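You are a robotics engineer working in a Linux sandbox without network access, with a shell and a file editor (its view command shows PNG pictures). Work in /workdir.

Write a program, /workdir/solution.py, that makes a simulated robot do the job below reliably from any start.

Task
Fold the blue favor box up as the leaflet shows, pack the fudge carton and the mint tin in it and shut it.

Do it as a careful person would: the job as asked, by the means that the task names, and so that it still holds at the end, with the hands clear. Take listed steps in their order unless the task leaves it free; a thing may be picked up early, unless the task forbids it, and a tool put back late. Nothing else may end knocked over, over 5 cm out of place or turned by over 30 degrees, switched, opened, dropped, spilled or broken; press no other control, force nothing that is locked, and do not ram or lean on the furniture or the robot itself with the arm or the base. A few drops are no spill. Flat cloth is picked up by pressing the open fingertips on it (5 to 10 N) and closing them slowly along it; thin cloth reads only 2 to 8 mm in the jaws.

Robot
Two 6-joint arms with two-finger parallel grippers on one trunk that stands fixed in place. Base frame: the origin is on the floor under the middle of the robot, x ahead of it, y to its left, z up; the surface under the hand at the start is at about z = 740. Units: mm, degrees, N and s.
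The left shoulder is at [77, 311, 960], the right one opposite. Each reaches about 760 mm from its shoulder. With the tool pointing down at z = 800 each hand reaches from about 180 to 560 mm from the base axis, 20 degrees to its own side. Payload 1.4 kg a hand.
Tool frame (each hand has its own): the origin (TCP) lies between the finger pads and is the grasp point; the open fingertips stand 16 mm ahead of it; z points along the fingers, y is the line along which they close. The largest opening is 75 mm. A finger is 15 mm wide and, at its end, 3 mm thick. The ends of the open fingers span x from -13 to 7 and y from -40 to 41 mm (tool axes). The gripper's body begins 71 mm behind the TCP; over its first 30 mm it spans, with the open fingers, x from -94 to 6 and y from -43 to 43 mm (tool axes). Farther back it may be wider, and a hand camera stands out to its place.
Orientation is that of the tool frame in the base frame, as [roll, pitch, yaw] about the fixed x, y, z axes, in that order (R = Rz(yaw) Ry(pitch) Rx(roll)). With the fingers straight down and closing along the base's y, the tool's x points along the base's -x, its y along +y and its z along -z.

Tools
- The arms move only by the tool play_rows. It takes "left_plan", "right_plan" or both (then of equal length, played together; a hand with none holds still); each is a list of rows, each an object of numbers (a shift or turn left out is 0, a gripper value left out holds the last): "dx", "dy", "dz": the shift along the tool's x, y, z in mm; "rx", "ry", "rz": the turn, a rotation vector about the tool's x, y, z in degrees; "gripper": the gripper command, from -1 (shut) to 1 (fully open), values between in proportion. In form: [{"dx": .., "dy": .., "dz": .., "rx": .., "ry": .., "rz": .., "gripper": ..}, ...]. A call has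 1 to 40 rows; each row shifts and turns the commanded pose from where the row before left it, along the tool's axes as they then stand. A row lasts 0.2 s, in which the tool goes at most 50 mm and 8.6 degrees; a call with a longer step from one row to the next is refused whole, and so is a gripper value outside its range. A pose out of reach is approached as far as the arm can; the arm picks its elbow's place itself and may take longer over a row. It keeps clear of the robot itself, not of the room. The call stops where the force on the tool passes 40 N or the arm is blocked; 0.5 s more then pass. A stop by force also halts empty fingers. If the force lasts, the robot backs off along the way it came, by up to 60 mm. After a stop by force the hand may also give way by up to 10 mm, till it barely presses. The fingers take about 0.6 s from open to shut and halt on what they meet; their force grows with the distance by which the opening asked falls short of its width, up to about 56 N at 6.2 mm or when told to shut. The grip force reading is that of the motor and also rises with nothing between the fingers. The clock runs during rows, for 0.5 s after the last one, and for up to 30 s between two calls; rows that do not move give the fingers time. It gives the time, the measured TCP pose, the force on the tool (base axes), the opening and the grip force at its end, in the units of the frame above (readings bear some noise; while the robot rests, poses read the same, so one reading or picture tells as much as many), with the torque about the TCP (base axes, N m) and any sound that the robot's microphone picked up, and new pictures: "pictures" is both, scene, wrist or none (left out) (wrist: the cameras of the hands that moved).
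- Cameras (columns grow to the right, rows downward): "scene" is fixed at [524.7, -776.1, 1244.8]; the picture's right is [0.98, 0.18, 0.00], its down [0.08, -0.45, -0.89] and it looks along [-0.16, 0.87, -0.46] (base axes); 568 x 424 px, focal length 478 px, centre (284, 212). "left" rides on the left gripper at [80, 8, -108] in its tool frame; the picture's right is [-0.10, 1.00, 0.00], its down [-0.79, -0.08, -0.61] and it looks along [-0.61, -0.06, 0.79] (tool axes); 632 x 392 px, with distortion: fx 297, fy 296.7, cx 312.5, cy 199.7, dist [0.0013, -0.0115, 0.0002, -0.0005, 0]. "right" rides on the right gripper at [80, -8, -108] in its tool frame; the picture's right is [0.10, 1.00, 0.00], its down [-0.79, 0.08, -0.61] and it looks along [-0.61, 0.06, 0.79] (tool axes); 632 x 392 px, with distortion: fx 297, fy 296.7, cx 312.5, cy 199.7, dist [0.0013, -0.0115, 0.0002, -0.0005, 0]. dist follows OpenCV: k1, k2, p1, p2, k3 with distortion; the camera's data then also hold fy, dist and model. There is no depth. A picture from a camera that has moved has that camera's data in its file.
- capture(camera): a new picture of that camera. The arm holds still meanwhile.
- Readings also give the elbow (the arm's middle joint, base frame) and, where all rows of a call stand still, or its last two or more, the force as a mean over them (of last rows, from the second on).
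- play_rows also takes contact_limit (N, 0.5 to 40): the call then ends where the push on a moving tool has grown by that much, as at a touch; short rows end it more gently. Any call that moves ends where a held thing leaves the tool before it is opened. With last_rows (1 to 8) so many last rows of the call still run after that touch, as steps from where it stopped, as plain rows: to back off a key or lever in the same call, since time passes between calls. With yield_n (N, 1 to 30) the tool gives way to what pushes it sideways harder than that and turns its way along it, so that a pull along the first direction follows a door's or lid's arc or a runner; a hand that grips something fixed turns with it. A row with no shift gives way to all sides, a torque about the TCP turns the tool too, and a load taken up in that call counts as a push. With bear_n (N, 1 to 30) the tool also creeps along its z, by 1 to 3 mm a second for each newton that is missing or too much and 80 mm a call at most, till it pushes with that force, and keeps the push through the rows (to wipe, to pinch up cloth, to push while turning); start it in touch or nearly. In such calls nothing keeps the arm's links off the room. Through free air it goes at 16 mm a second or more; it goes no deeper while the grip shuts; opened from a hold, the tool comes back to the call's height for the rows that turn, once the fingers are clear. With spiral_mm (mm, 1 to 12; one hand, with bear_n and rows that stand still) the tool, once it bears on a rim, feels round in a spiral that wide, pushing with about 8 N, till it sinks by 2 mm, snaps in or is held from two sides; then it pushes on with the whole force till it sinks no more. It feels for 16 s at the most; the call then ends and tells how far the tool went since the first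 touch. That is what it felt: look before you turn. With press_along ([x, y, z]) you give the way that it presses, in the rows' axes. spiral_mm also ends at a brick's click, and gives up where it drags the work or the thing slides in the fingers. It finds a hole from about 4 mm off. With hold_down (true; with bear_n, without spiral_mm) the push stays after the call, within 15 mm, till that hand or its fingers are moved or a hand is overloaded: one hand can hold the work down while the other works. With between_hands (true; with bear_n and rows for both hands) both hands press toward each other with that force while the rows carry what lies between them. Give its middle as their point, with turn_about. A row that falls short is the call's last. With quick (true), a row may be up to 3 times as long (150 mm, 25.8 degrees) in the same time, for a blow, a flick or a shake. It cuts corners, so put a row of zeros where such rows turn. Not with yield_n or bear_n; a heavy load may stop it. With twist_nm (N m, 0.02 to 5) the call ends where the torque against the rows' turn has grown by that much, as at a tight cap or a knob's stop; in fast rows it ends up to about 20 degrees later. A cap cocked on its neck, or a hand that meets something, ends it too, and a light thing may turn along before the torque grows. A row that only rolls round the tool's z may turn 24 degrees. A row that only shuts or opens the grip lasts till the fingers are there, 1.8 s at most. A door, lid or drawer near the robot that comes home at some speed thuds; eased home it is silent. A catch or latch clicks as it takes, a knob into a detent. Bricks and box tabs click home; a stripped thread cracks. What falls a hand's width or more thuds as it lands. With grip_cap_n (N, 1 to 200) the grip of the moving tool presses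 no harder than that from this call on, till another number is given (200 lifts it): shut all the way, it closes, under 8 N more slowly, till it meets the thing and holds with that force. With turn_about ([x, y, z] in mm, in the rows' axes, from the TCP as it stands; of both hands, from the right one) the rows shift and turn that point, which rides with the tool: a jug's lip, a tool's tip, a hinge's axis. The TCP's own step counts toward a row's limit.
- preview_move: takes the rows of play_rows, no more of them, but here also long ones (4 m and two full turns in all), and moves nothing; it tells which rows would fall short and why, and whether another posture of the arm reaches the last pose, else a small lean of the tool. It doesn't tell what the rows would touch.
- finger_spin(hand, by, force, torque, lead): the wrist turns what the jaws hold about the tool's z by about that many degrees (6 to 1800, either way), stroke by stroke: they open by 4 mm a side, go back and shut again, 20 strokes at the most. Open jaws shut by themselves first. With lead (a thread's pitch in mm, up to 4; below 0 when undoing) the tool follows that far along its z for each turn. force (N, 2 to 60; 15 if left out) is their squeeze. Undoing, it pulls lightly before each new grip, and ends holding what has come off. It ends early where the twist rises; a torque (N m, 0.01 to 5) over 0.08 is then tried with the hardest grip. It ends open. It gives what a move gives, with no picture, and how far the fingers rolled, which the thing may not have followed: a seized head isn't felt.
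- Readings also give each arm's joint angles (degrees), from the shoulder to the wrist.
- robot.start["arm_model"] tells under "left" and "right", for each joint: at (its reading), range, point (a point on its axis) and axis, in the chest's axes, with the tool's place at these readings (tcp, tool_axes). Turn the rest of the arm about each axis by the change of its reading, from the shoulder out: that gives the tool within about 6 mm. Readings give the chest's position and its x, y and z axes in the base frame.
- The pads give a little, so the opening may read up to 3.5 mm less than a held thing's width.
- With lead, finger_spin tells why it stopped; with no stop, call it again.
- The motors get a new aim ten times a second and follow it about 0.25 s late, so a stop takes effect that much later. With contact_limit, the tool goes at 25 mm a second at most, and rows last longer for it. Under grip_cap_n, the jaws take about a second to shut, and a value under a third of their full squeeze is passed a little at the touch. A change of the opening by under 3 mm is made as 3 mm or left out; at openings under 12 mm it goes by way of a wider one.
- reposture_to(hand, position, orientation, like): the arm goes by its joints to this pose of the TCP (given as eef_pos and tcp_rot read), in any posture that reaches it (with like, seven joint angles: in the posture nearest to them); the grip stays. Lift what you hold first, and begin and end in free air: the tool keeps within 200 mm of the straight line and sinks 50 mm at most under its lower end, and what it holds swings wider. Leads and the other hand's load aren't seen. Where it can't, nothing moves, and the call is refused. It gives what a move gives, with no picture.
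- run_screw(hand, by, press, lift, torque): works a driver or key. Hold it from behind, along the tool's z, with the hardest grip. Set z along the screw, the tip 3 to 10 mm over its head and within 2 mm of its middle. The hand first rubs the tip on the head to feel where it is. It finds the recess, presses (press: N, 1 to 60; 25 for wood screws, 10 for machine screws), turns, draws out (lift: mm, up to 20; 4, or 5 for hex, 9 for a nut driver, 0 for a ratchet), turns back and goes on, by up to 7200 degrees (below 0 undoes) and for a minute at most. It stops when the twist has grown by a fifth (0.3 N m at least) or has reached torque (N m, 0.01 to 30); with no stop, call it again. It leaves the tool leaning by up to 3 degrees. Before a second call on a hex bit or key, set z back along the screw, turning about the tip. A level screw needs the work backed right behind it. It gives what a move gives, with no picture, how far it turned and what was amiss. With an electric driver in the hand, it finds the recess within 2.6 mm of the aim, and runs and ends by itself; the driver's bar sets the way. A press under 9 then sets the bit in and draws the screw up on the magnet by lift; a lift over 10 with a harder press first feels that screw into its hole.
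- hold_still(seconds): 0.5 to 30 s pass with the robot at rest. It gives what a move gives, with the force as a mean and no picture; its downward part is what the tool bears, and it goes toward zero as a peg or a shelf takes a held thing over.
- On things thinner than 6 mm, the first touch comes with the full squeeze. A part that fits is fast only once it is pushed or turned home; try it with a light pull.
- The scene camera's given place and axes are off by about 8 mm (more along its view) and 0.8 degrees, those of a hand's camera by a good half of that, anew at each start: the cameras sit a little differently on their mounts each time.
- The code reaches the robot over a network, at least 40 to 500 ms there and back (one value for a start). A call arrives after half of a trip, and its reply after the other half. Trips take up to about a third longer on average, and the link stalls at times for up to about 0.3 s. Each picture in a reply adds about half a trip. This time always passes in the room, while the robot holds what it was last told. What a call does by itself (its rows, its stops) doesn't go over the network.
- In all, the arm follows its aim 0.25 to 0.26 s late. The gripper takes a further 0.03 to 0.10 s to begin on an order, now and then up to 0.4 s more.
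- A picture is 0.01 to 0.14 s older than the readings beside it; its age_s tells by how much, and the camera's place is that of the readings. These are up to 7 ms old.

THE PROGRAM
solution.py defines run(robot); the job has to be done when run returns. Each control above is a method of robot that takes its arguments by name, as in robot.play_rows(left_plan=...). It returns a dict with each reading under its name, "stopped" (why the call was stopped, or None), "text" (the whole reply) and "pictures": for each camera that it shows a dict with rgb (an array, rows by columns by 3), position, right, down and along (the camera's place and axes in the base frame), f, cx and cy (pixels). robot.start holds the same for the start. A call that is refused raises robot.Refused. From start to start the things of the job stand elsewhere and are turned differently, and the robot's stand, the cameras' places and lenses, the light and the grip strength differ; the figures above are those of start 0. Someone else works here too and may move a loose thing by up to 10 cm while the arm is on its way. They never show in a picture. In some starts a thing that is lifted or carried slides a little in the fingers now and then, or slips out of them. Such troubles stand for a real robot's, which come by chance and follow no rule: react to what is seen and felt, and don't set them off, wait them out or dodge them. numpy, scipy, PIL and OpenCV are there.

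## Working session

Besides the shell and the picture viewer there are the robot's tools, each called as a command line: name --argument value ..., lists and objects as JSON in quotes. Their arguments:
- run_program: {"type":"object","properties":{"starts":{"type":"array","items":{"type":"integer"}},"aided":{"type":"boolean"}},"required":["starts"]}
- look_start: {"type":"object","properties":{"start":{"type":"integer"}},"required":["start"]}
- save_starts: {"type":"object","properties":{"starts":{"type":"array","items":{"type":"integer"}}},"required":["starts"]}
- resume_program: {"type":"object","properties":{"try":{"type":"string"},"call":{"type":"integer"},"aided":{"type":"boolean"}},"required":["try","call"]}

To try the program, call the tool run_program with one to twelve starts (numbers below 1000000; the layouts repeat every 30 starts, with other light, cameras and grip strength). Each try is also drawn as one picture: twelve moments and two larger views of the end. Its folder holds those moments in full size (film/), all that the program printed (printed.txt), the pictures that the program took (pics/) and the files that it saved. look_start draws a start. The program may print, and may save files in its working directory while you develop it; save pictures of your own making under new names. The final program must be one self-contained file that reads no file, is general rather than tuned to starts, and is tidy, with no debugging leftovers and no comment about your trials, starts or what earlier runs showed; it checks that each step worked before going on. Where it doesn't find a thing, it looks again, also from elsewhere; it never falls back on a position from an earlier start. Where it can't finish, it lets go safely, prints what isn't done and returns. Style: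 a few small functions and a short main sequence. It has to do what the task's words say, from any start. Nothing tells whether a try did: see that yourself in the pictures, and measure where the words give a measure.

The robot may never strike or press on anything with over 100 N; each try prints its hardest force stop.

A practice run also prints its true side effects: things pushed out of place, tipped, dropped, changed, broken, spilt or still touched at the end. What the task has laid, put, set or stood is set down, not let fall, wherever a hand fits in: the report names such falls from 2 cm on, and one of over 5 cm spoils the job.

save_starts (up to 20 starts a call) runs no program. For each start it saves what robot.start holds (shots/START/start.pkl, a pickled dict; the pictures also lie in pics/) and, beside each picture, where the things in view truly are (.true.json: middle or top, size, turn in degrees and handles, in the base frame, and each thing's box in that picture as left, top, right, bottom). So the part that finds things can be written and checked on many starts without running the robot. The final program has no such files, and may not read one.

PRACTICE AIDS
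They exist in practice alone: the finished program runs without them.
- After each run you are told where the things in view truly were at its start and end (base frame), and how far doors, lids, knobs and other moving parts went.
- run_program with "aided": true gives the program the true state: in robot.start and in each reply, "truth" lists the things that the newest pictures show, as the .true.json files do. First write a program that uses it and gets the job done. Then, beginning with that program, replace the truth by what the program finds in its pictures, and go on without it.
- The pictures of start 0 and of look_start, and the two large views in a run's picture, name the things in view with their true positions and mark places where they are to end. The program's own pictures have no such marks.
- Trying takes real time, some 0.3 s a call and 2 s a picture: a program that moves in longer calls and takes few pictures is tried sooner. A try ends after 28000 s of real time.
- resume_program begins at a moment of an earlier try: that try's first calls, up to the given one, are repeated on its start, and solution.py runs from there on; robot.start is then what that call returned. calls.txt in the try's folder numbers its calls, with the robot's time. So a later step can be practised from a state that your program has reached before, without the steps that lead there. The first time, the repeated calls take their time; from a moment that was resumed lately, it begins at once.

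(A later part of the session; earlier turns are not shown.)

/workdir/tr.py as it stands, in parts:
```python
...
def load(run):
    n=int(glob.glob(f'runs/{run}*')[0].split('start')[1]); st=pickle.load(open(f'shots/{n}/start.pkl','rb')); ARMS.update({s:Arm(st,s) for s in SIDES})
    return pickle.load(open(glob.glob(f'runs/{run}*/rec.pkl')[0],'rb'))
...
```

View /tmp/e1.png

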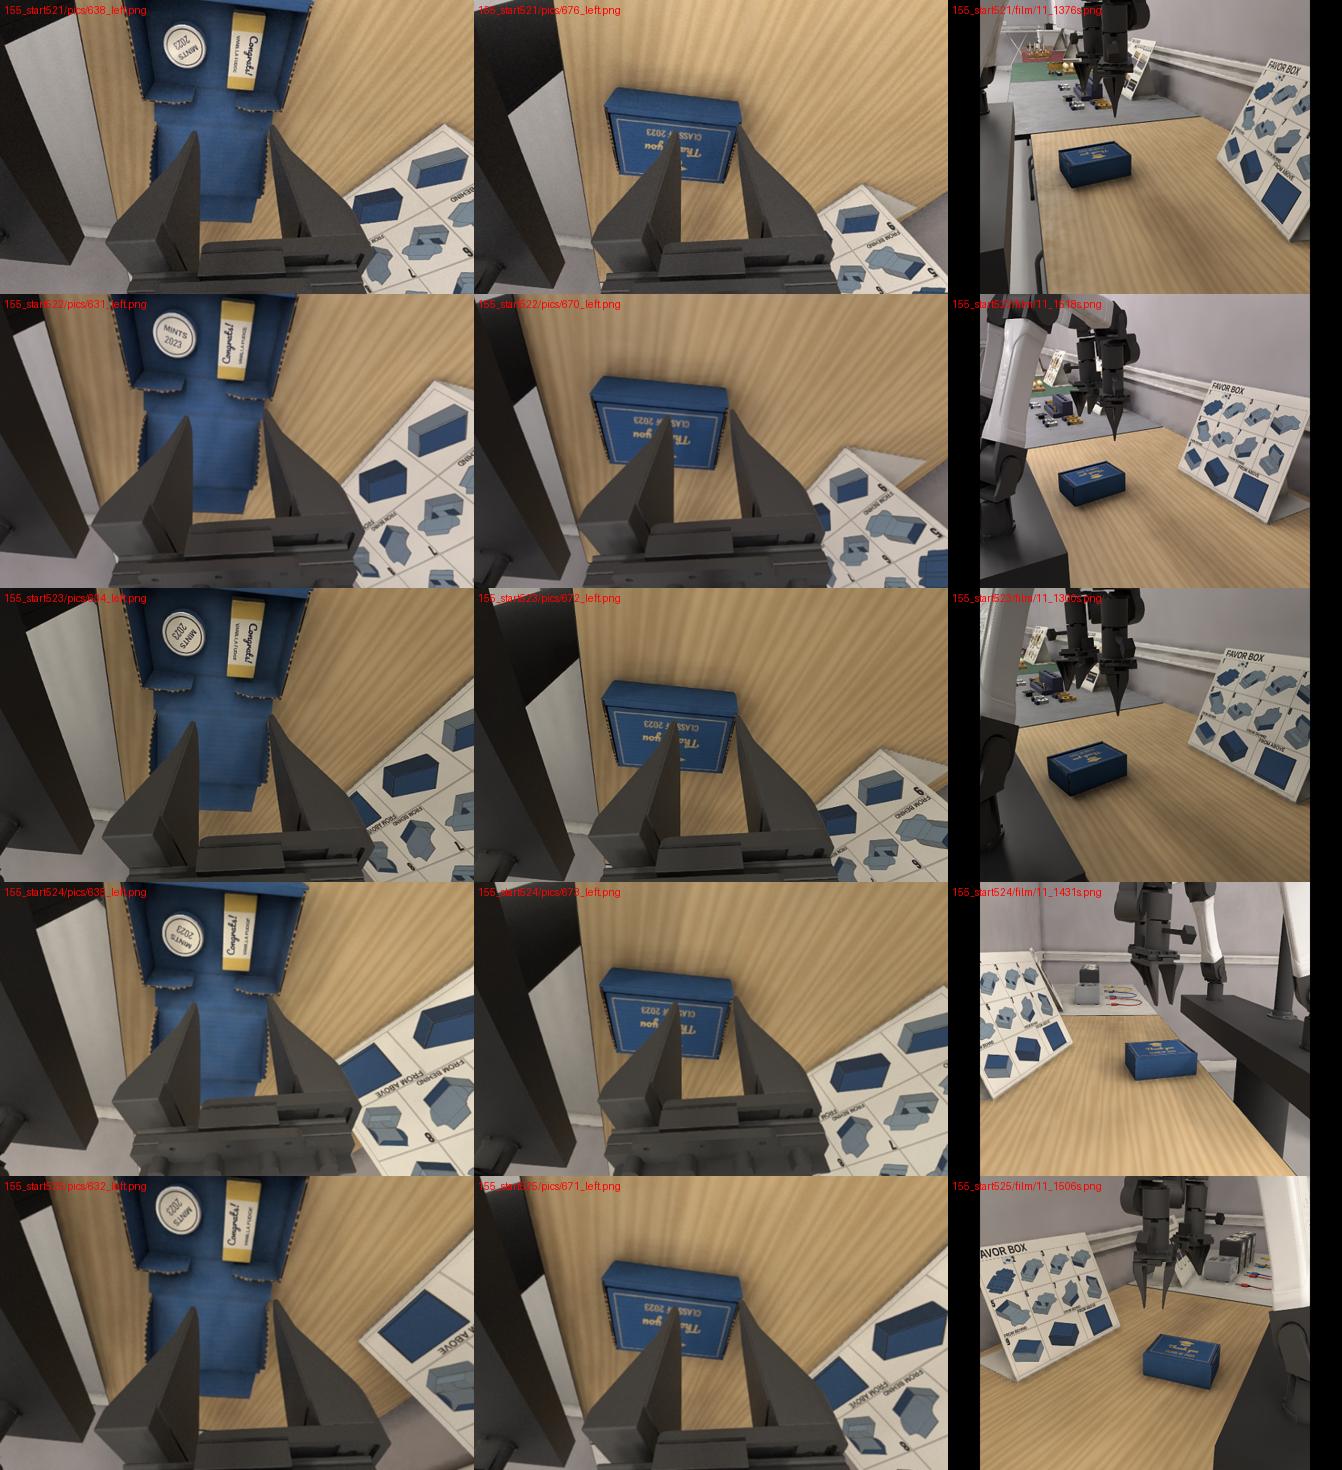

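View /tmp/e2.png

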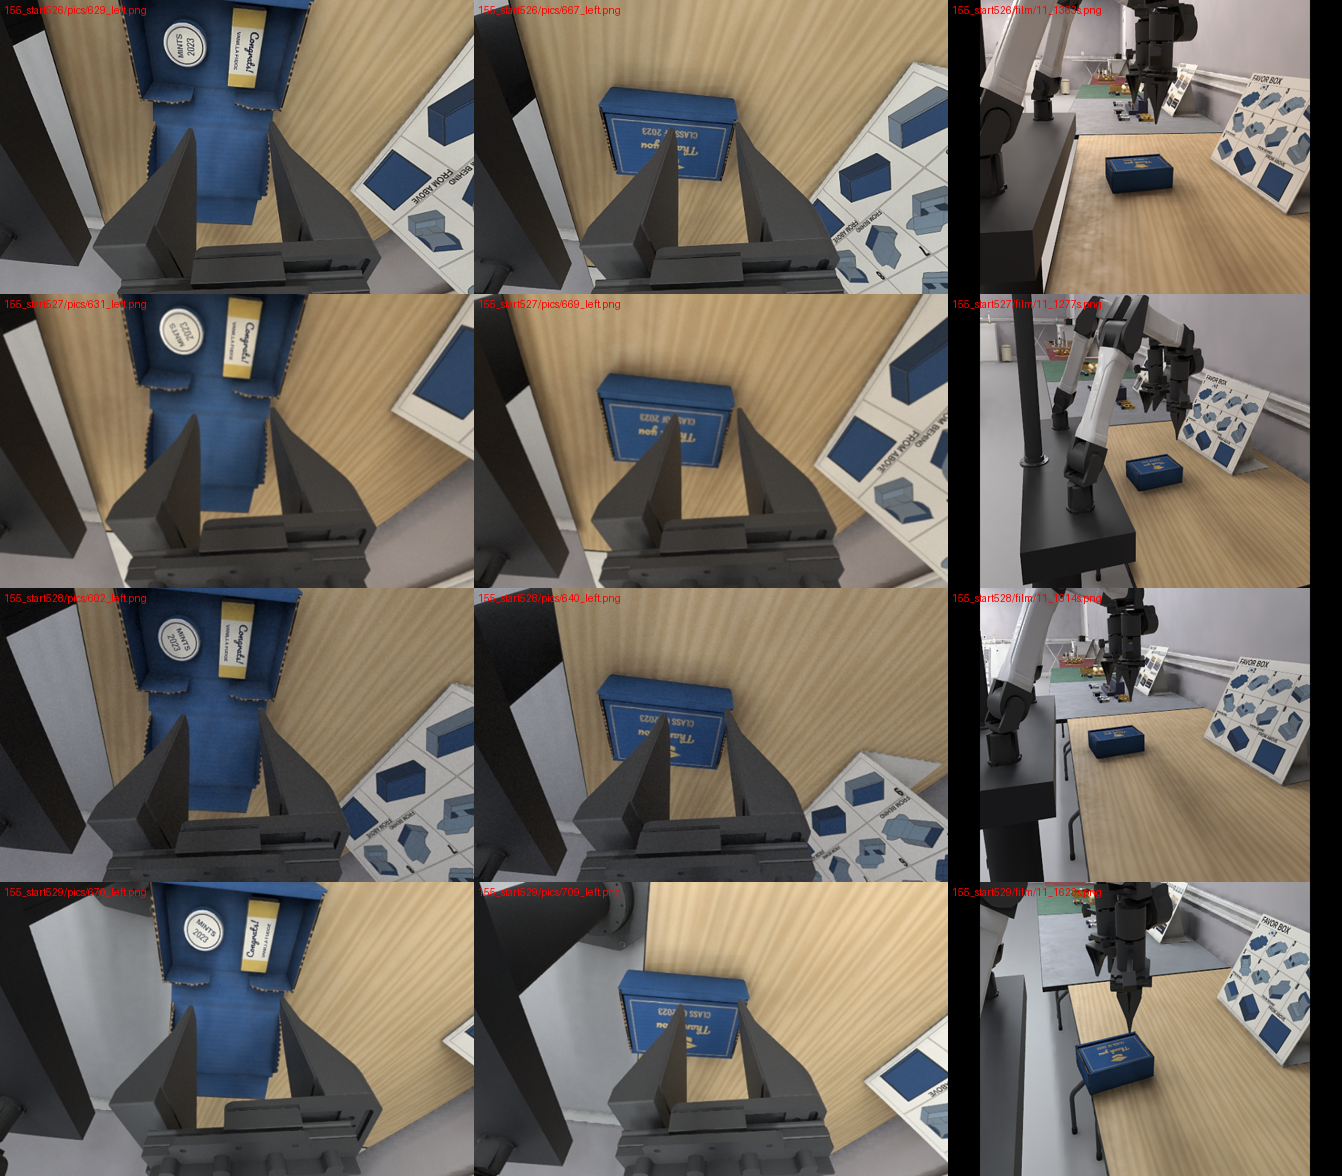

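```bash
cd /workdir && python3 - <<'E'
from PIL import Image, ImageDraw
import json
sets=[('154_start517',['563_left','586_left']),('154_start519',['576_left','599_left']),('155_start529',['629_right','649_right'])]
im=Image.new('RGB',(632*2,392*3))
for i,(r,fs) in enumerate(sets):
    for j,f in enumerate(fs):
        p=Image.open(f'runs/{r}/pics/{f}.png').convert('RGB')
        ImageDraw.Draw(p).text((4,4),r+' '+f,fill='red')
        im.paste(p,(632*j,392*i))
        try:
            d=json.load(open(f'runs/{r}/pics/{f}.json')); print(r,f,d.get('position'))
        except Exception as e: print(e)
im.save('/tmp/slips.png')
E
echo 517; sed -n '536,575p' runs/154_start517/calls.txt | tr '\n' ';'; echo; echo 519; sed -n '549,588p' runs/154_start519/calls.txt | tr '\n' ';'; echo; echo 529; sed -n '600,640p' runs/155_start529/calls.txt | tr '\n' ';'; echo; grep -n "def recover" -A16 solution.py
```

```text
154_start517 563_left [247.0, 424.5, 937.5]
154_start517 586_left [265.2, 399.2, 936.7]
154_start519 576_left [257.1, 428.4, 934.3]
154_start519 599_left [275.8, 392.4, 938.5]
155_start529 629_right [298.9, -390.8, 930.9]
155_start529 649_right [289.7, -446.5, 931.5]
517
536 1329.1 s play_rows;537 1332.2 s play_rows;538 1333.5 s play_rows;539 1334.9 s play_rows;540 1336.6 s play_rows;541 1339.3 s play_rows;542 1342.5 s play_rows;543 1343.5 s play_rows;544 1346.0 s play_rows;545 1347.0 s play_rows;546 1349.2 s play_rows;547 1350.3 s play_rows;548 1352.9 s play_rows;549 1354.0 s play_rows;550 1358.1 s play_rows;551 1359.2 s play_rows;552 1361.8 s play_rows;553 1362.9 s play_rows;554 1365.3 s play_rows;555 1367.2 s play_rows;556 1368.2 s play_rows;557 1370.6 s play_rows;558 1372.1 s play_rows;559 1374.8 s play_rows;560 1378.2 s play_rows;561 1379.5 s play_rows;562 1383.8 s play_rows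;563 1386.6 s play_rows;564 1388.7 s play_rows;565 1391.9 s play_rows;566 1393.0 s play_rows;567 1396.6 s play_rows;568 1397.9 s play_rows;569 1399.4 s play_rows;570 1401.1 s play_rows;571 1403.8 s play_rows;572 1406.9 s play_rows;573 1408.0 s play_rows;574 1410.4 s play_rows;575 1411.5 s play_rows;
519
549 1325.4 s play_rows;550 1328.4 s play_rows;551 1329.7 s play_rows;552 1331.1 s play_rows;553 1332.7 s play_rows;554 1335.3 s play_rows;555 1338.4 s play_rows;556 1339.4 s play_rows;557 1341.8 s play_rows;558 1342.9 s play_rows;559 1344.8 s play_rows;560 1345.8 s play_rows;561 1348.2 s play_rows;562 1349.2 s play_rows;563 1353.0 s play_rows;564 1354.0 s play_rows;565 1355.9 s play_rows;566 1357.8 s play_rows;567 1358.9 s play_rows;568 1361.1 s play_rows;569 1362.3 s play_rows;570 1365.0 s play_rows;571 1367.8 s play_rows;572 1368.8 s play_rows;573 1373.1 s play_rows;574 1375.8 s play_rows;575 1378.1 s play_rows;576 1380.8 s play_rows;577 1381.8 s play_rows;578 1384.7 s play_rows;579 1385.9 s play_rows;580 1387.3 s play_rows;581 1388.9 s play_rows;582 1391.7 s play_rows;583 1394.7 s play_rows;584 1395.8 s play_rows;585 1398.1 s play_rows;586 1399.1 s play_rows;587 1401.5 s play_rows;588 1402.5 s play_rows;
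529
600 1508.0 s play_rows;601 1509.8 s play_rows;602 1512.5 s play_rows;603 1515.6 s play_rows;604 1516.7 s play_rows;605 1519.5 s play_rows;606 1520.6 s play_rows;607 1523.1 s play_rows;608 1524.2 s play_rows;609 1533.7 s play_rows;610 1534.8 s play_rows;611 1540.2 s play_rows;612 1543.1 s play_rows;613 1544.4 s play_rows;614 1546.7 s play_rows;615 1551.2 s play_rows;616 1554.1 s play_rows;617 1556.4 s play_rows;618 1558.7 s play_rows;619 1560.0 s play_rows;620 1561.3 s play_rows;621 1565.2 s play_rows;622 1567.0 s play_rows;623 1569.3 s play_rows;624 1570.6 s play_rows;625 1571.9 s play_rows;626 1575.6 s play_rows;627 1576.9 s play_rows;628 1579.2 s play_rows;629 1582.4 s play_rows;630 1584.3 s play_rows;631 1585.6 s play_rows;632 1587.8 s play_rows;633 1589.6 s play_rows;634 1591.3 s play_rows;635 1593.0 s play_rows;636 1594.6 s play_rows;637 1595.9 s play_rows;638 1598.6 s play_rows;639 1601.2 s play_rows;640 1603.3 s play_rows;
677:    def recover(self):
678-        """Sets down what is held, lets go, backs away and gives both arms a known commanded pose again."""
679-        for arm in self.arms:
680-            arm.restart()
681-            with suppress(Failed, self.robot.Refused):
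682-                if arm.opening == 0 and arm.width > 15:
683-                    self.move({arm: [Way(np.r_[arm.goal.point[:2], TABLE + 6], arm.goal.axes)]}, speed=8)
684-            with suppress(Failed, self.robot.Refused):
685-                self.grip(arm, min(arm.width + 12, 75), grip_cap_n=200)
686-        for arm in self.arms:
687-            with suppress(Failed, self.robot.Refused):
688-                self.withdraw([arm], 160)
689-        for arm in self.arms:
690-            point, axes = arm.reading
691-            angles = Rotation.from_matrix(axes).as_euler('xyz', degrees=True)
692-            with suppress(self.robot.Refused):
693-                self.take(self.robot.reposture_to(hand=arm.side, position=point.tolist(), orientation=angles.tolist(),
```

View /tmp/slips.png

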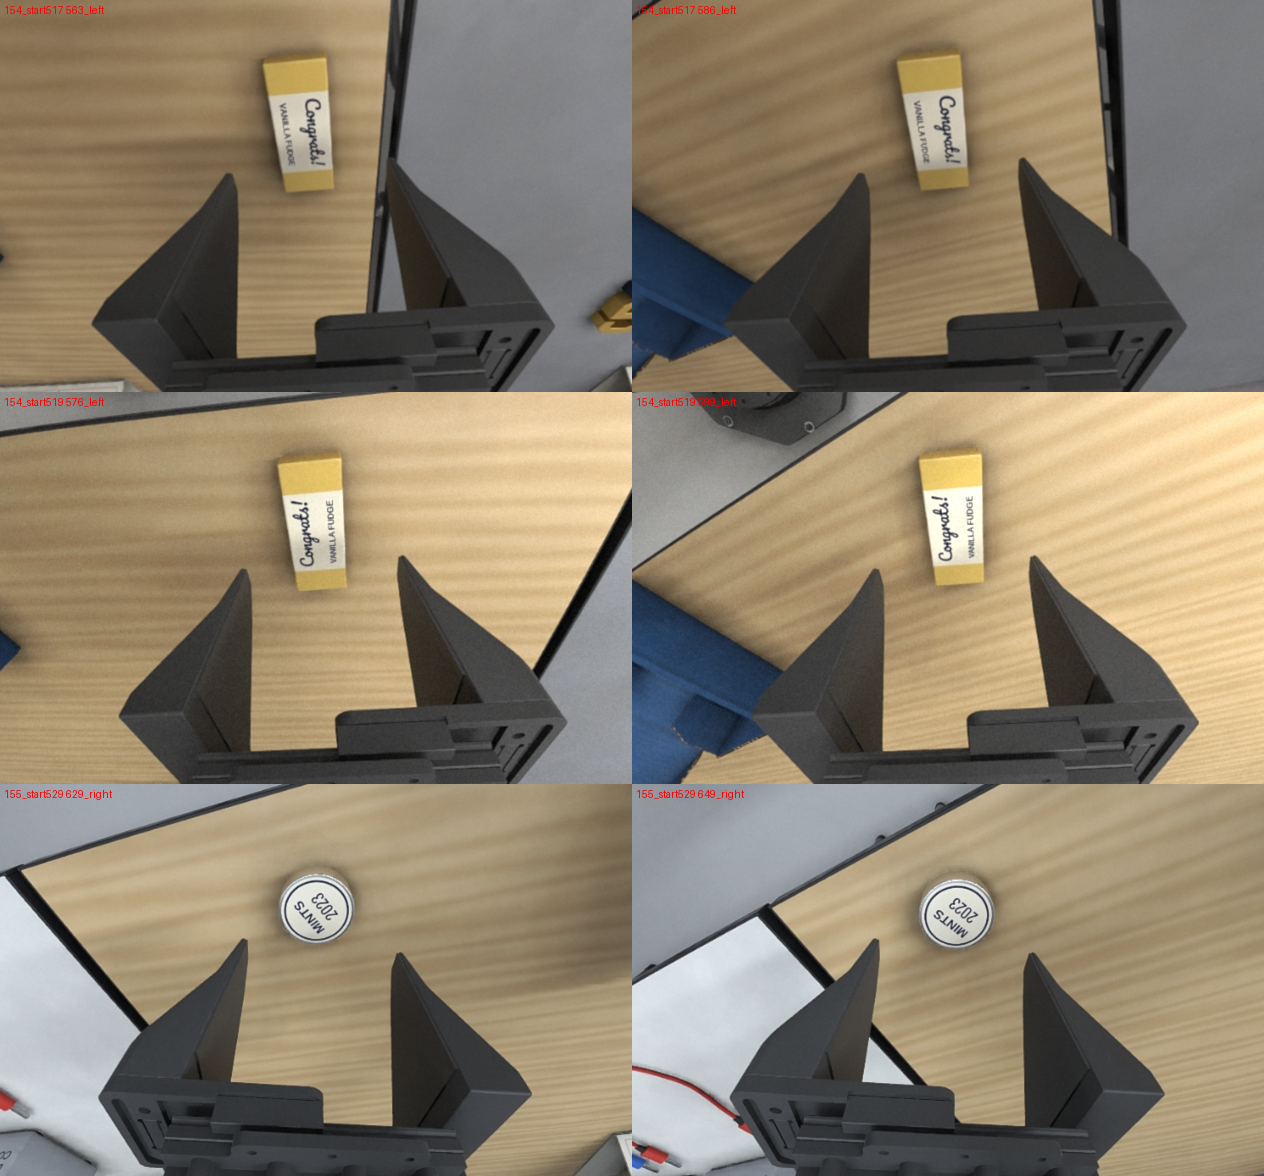

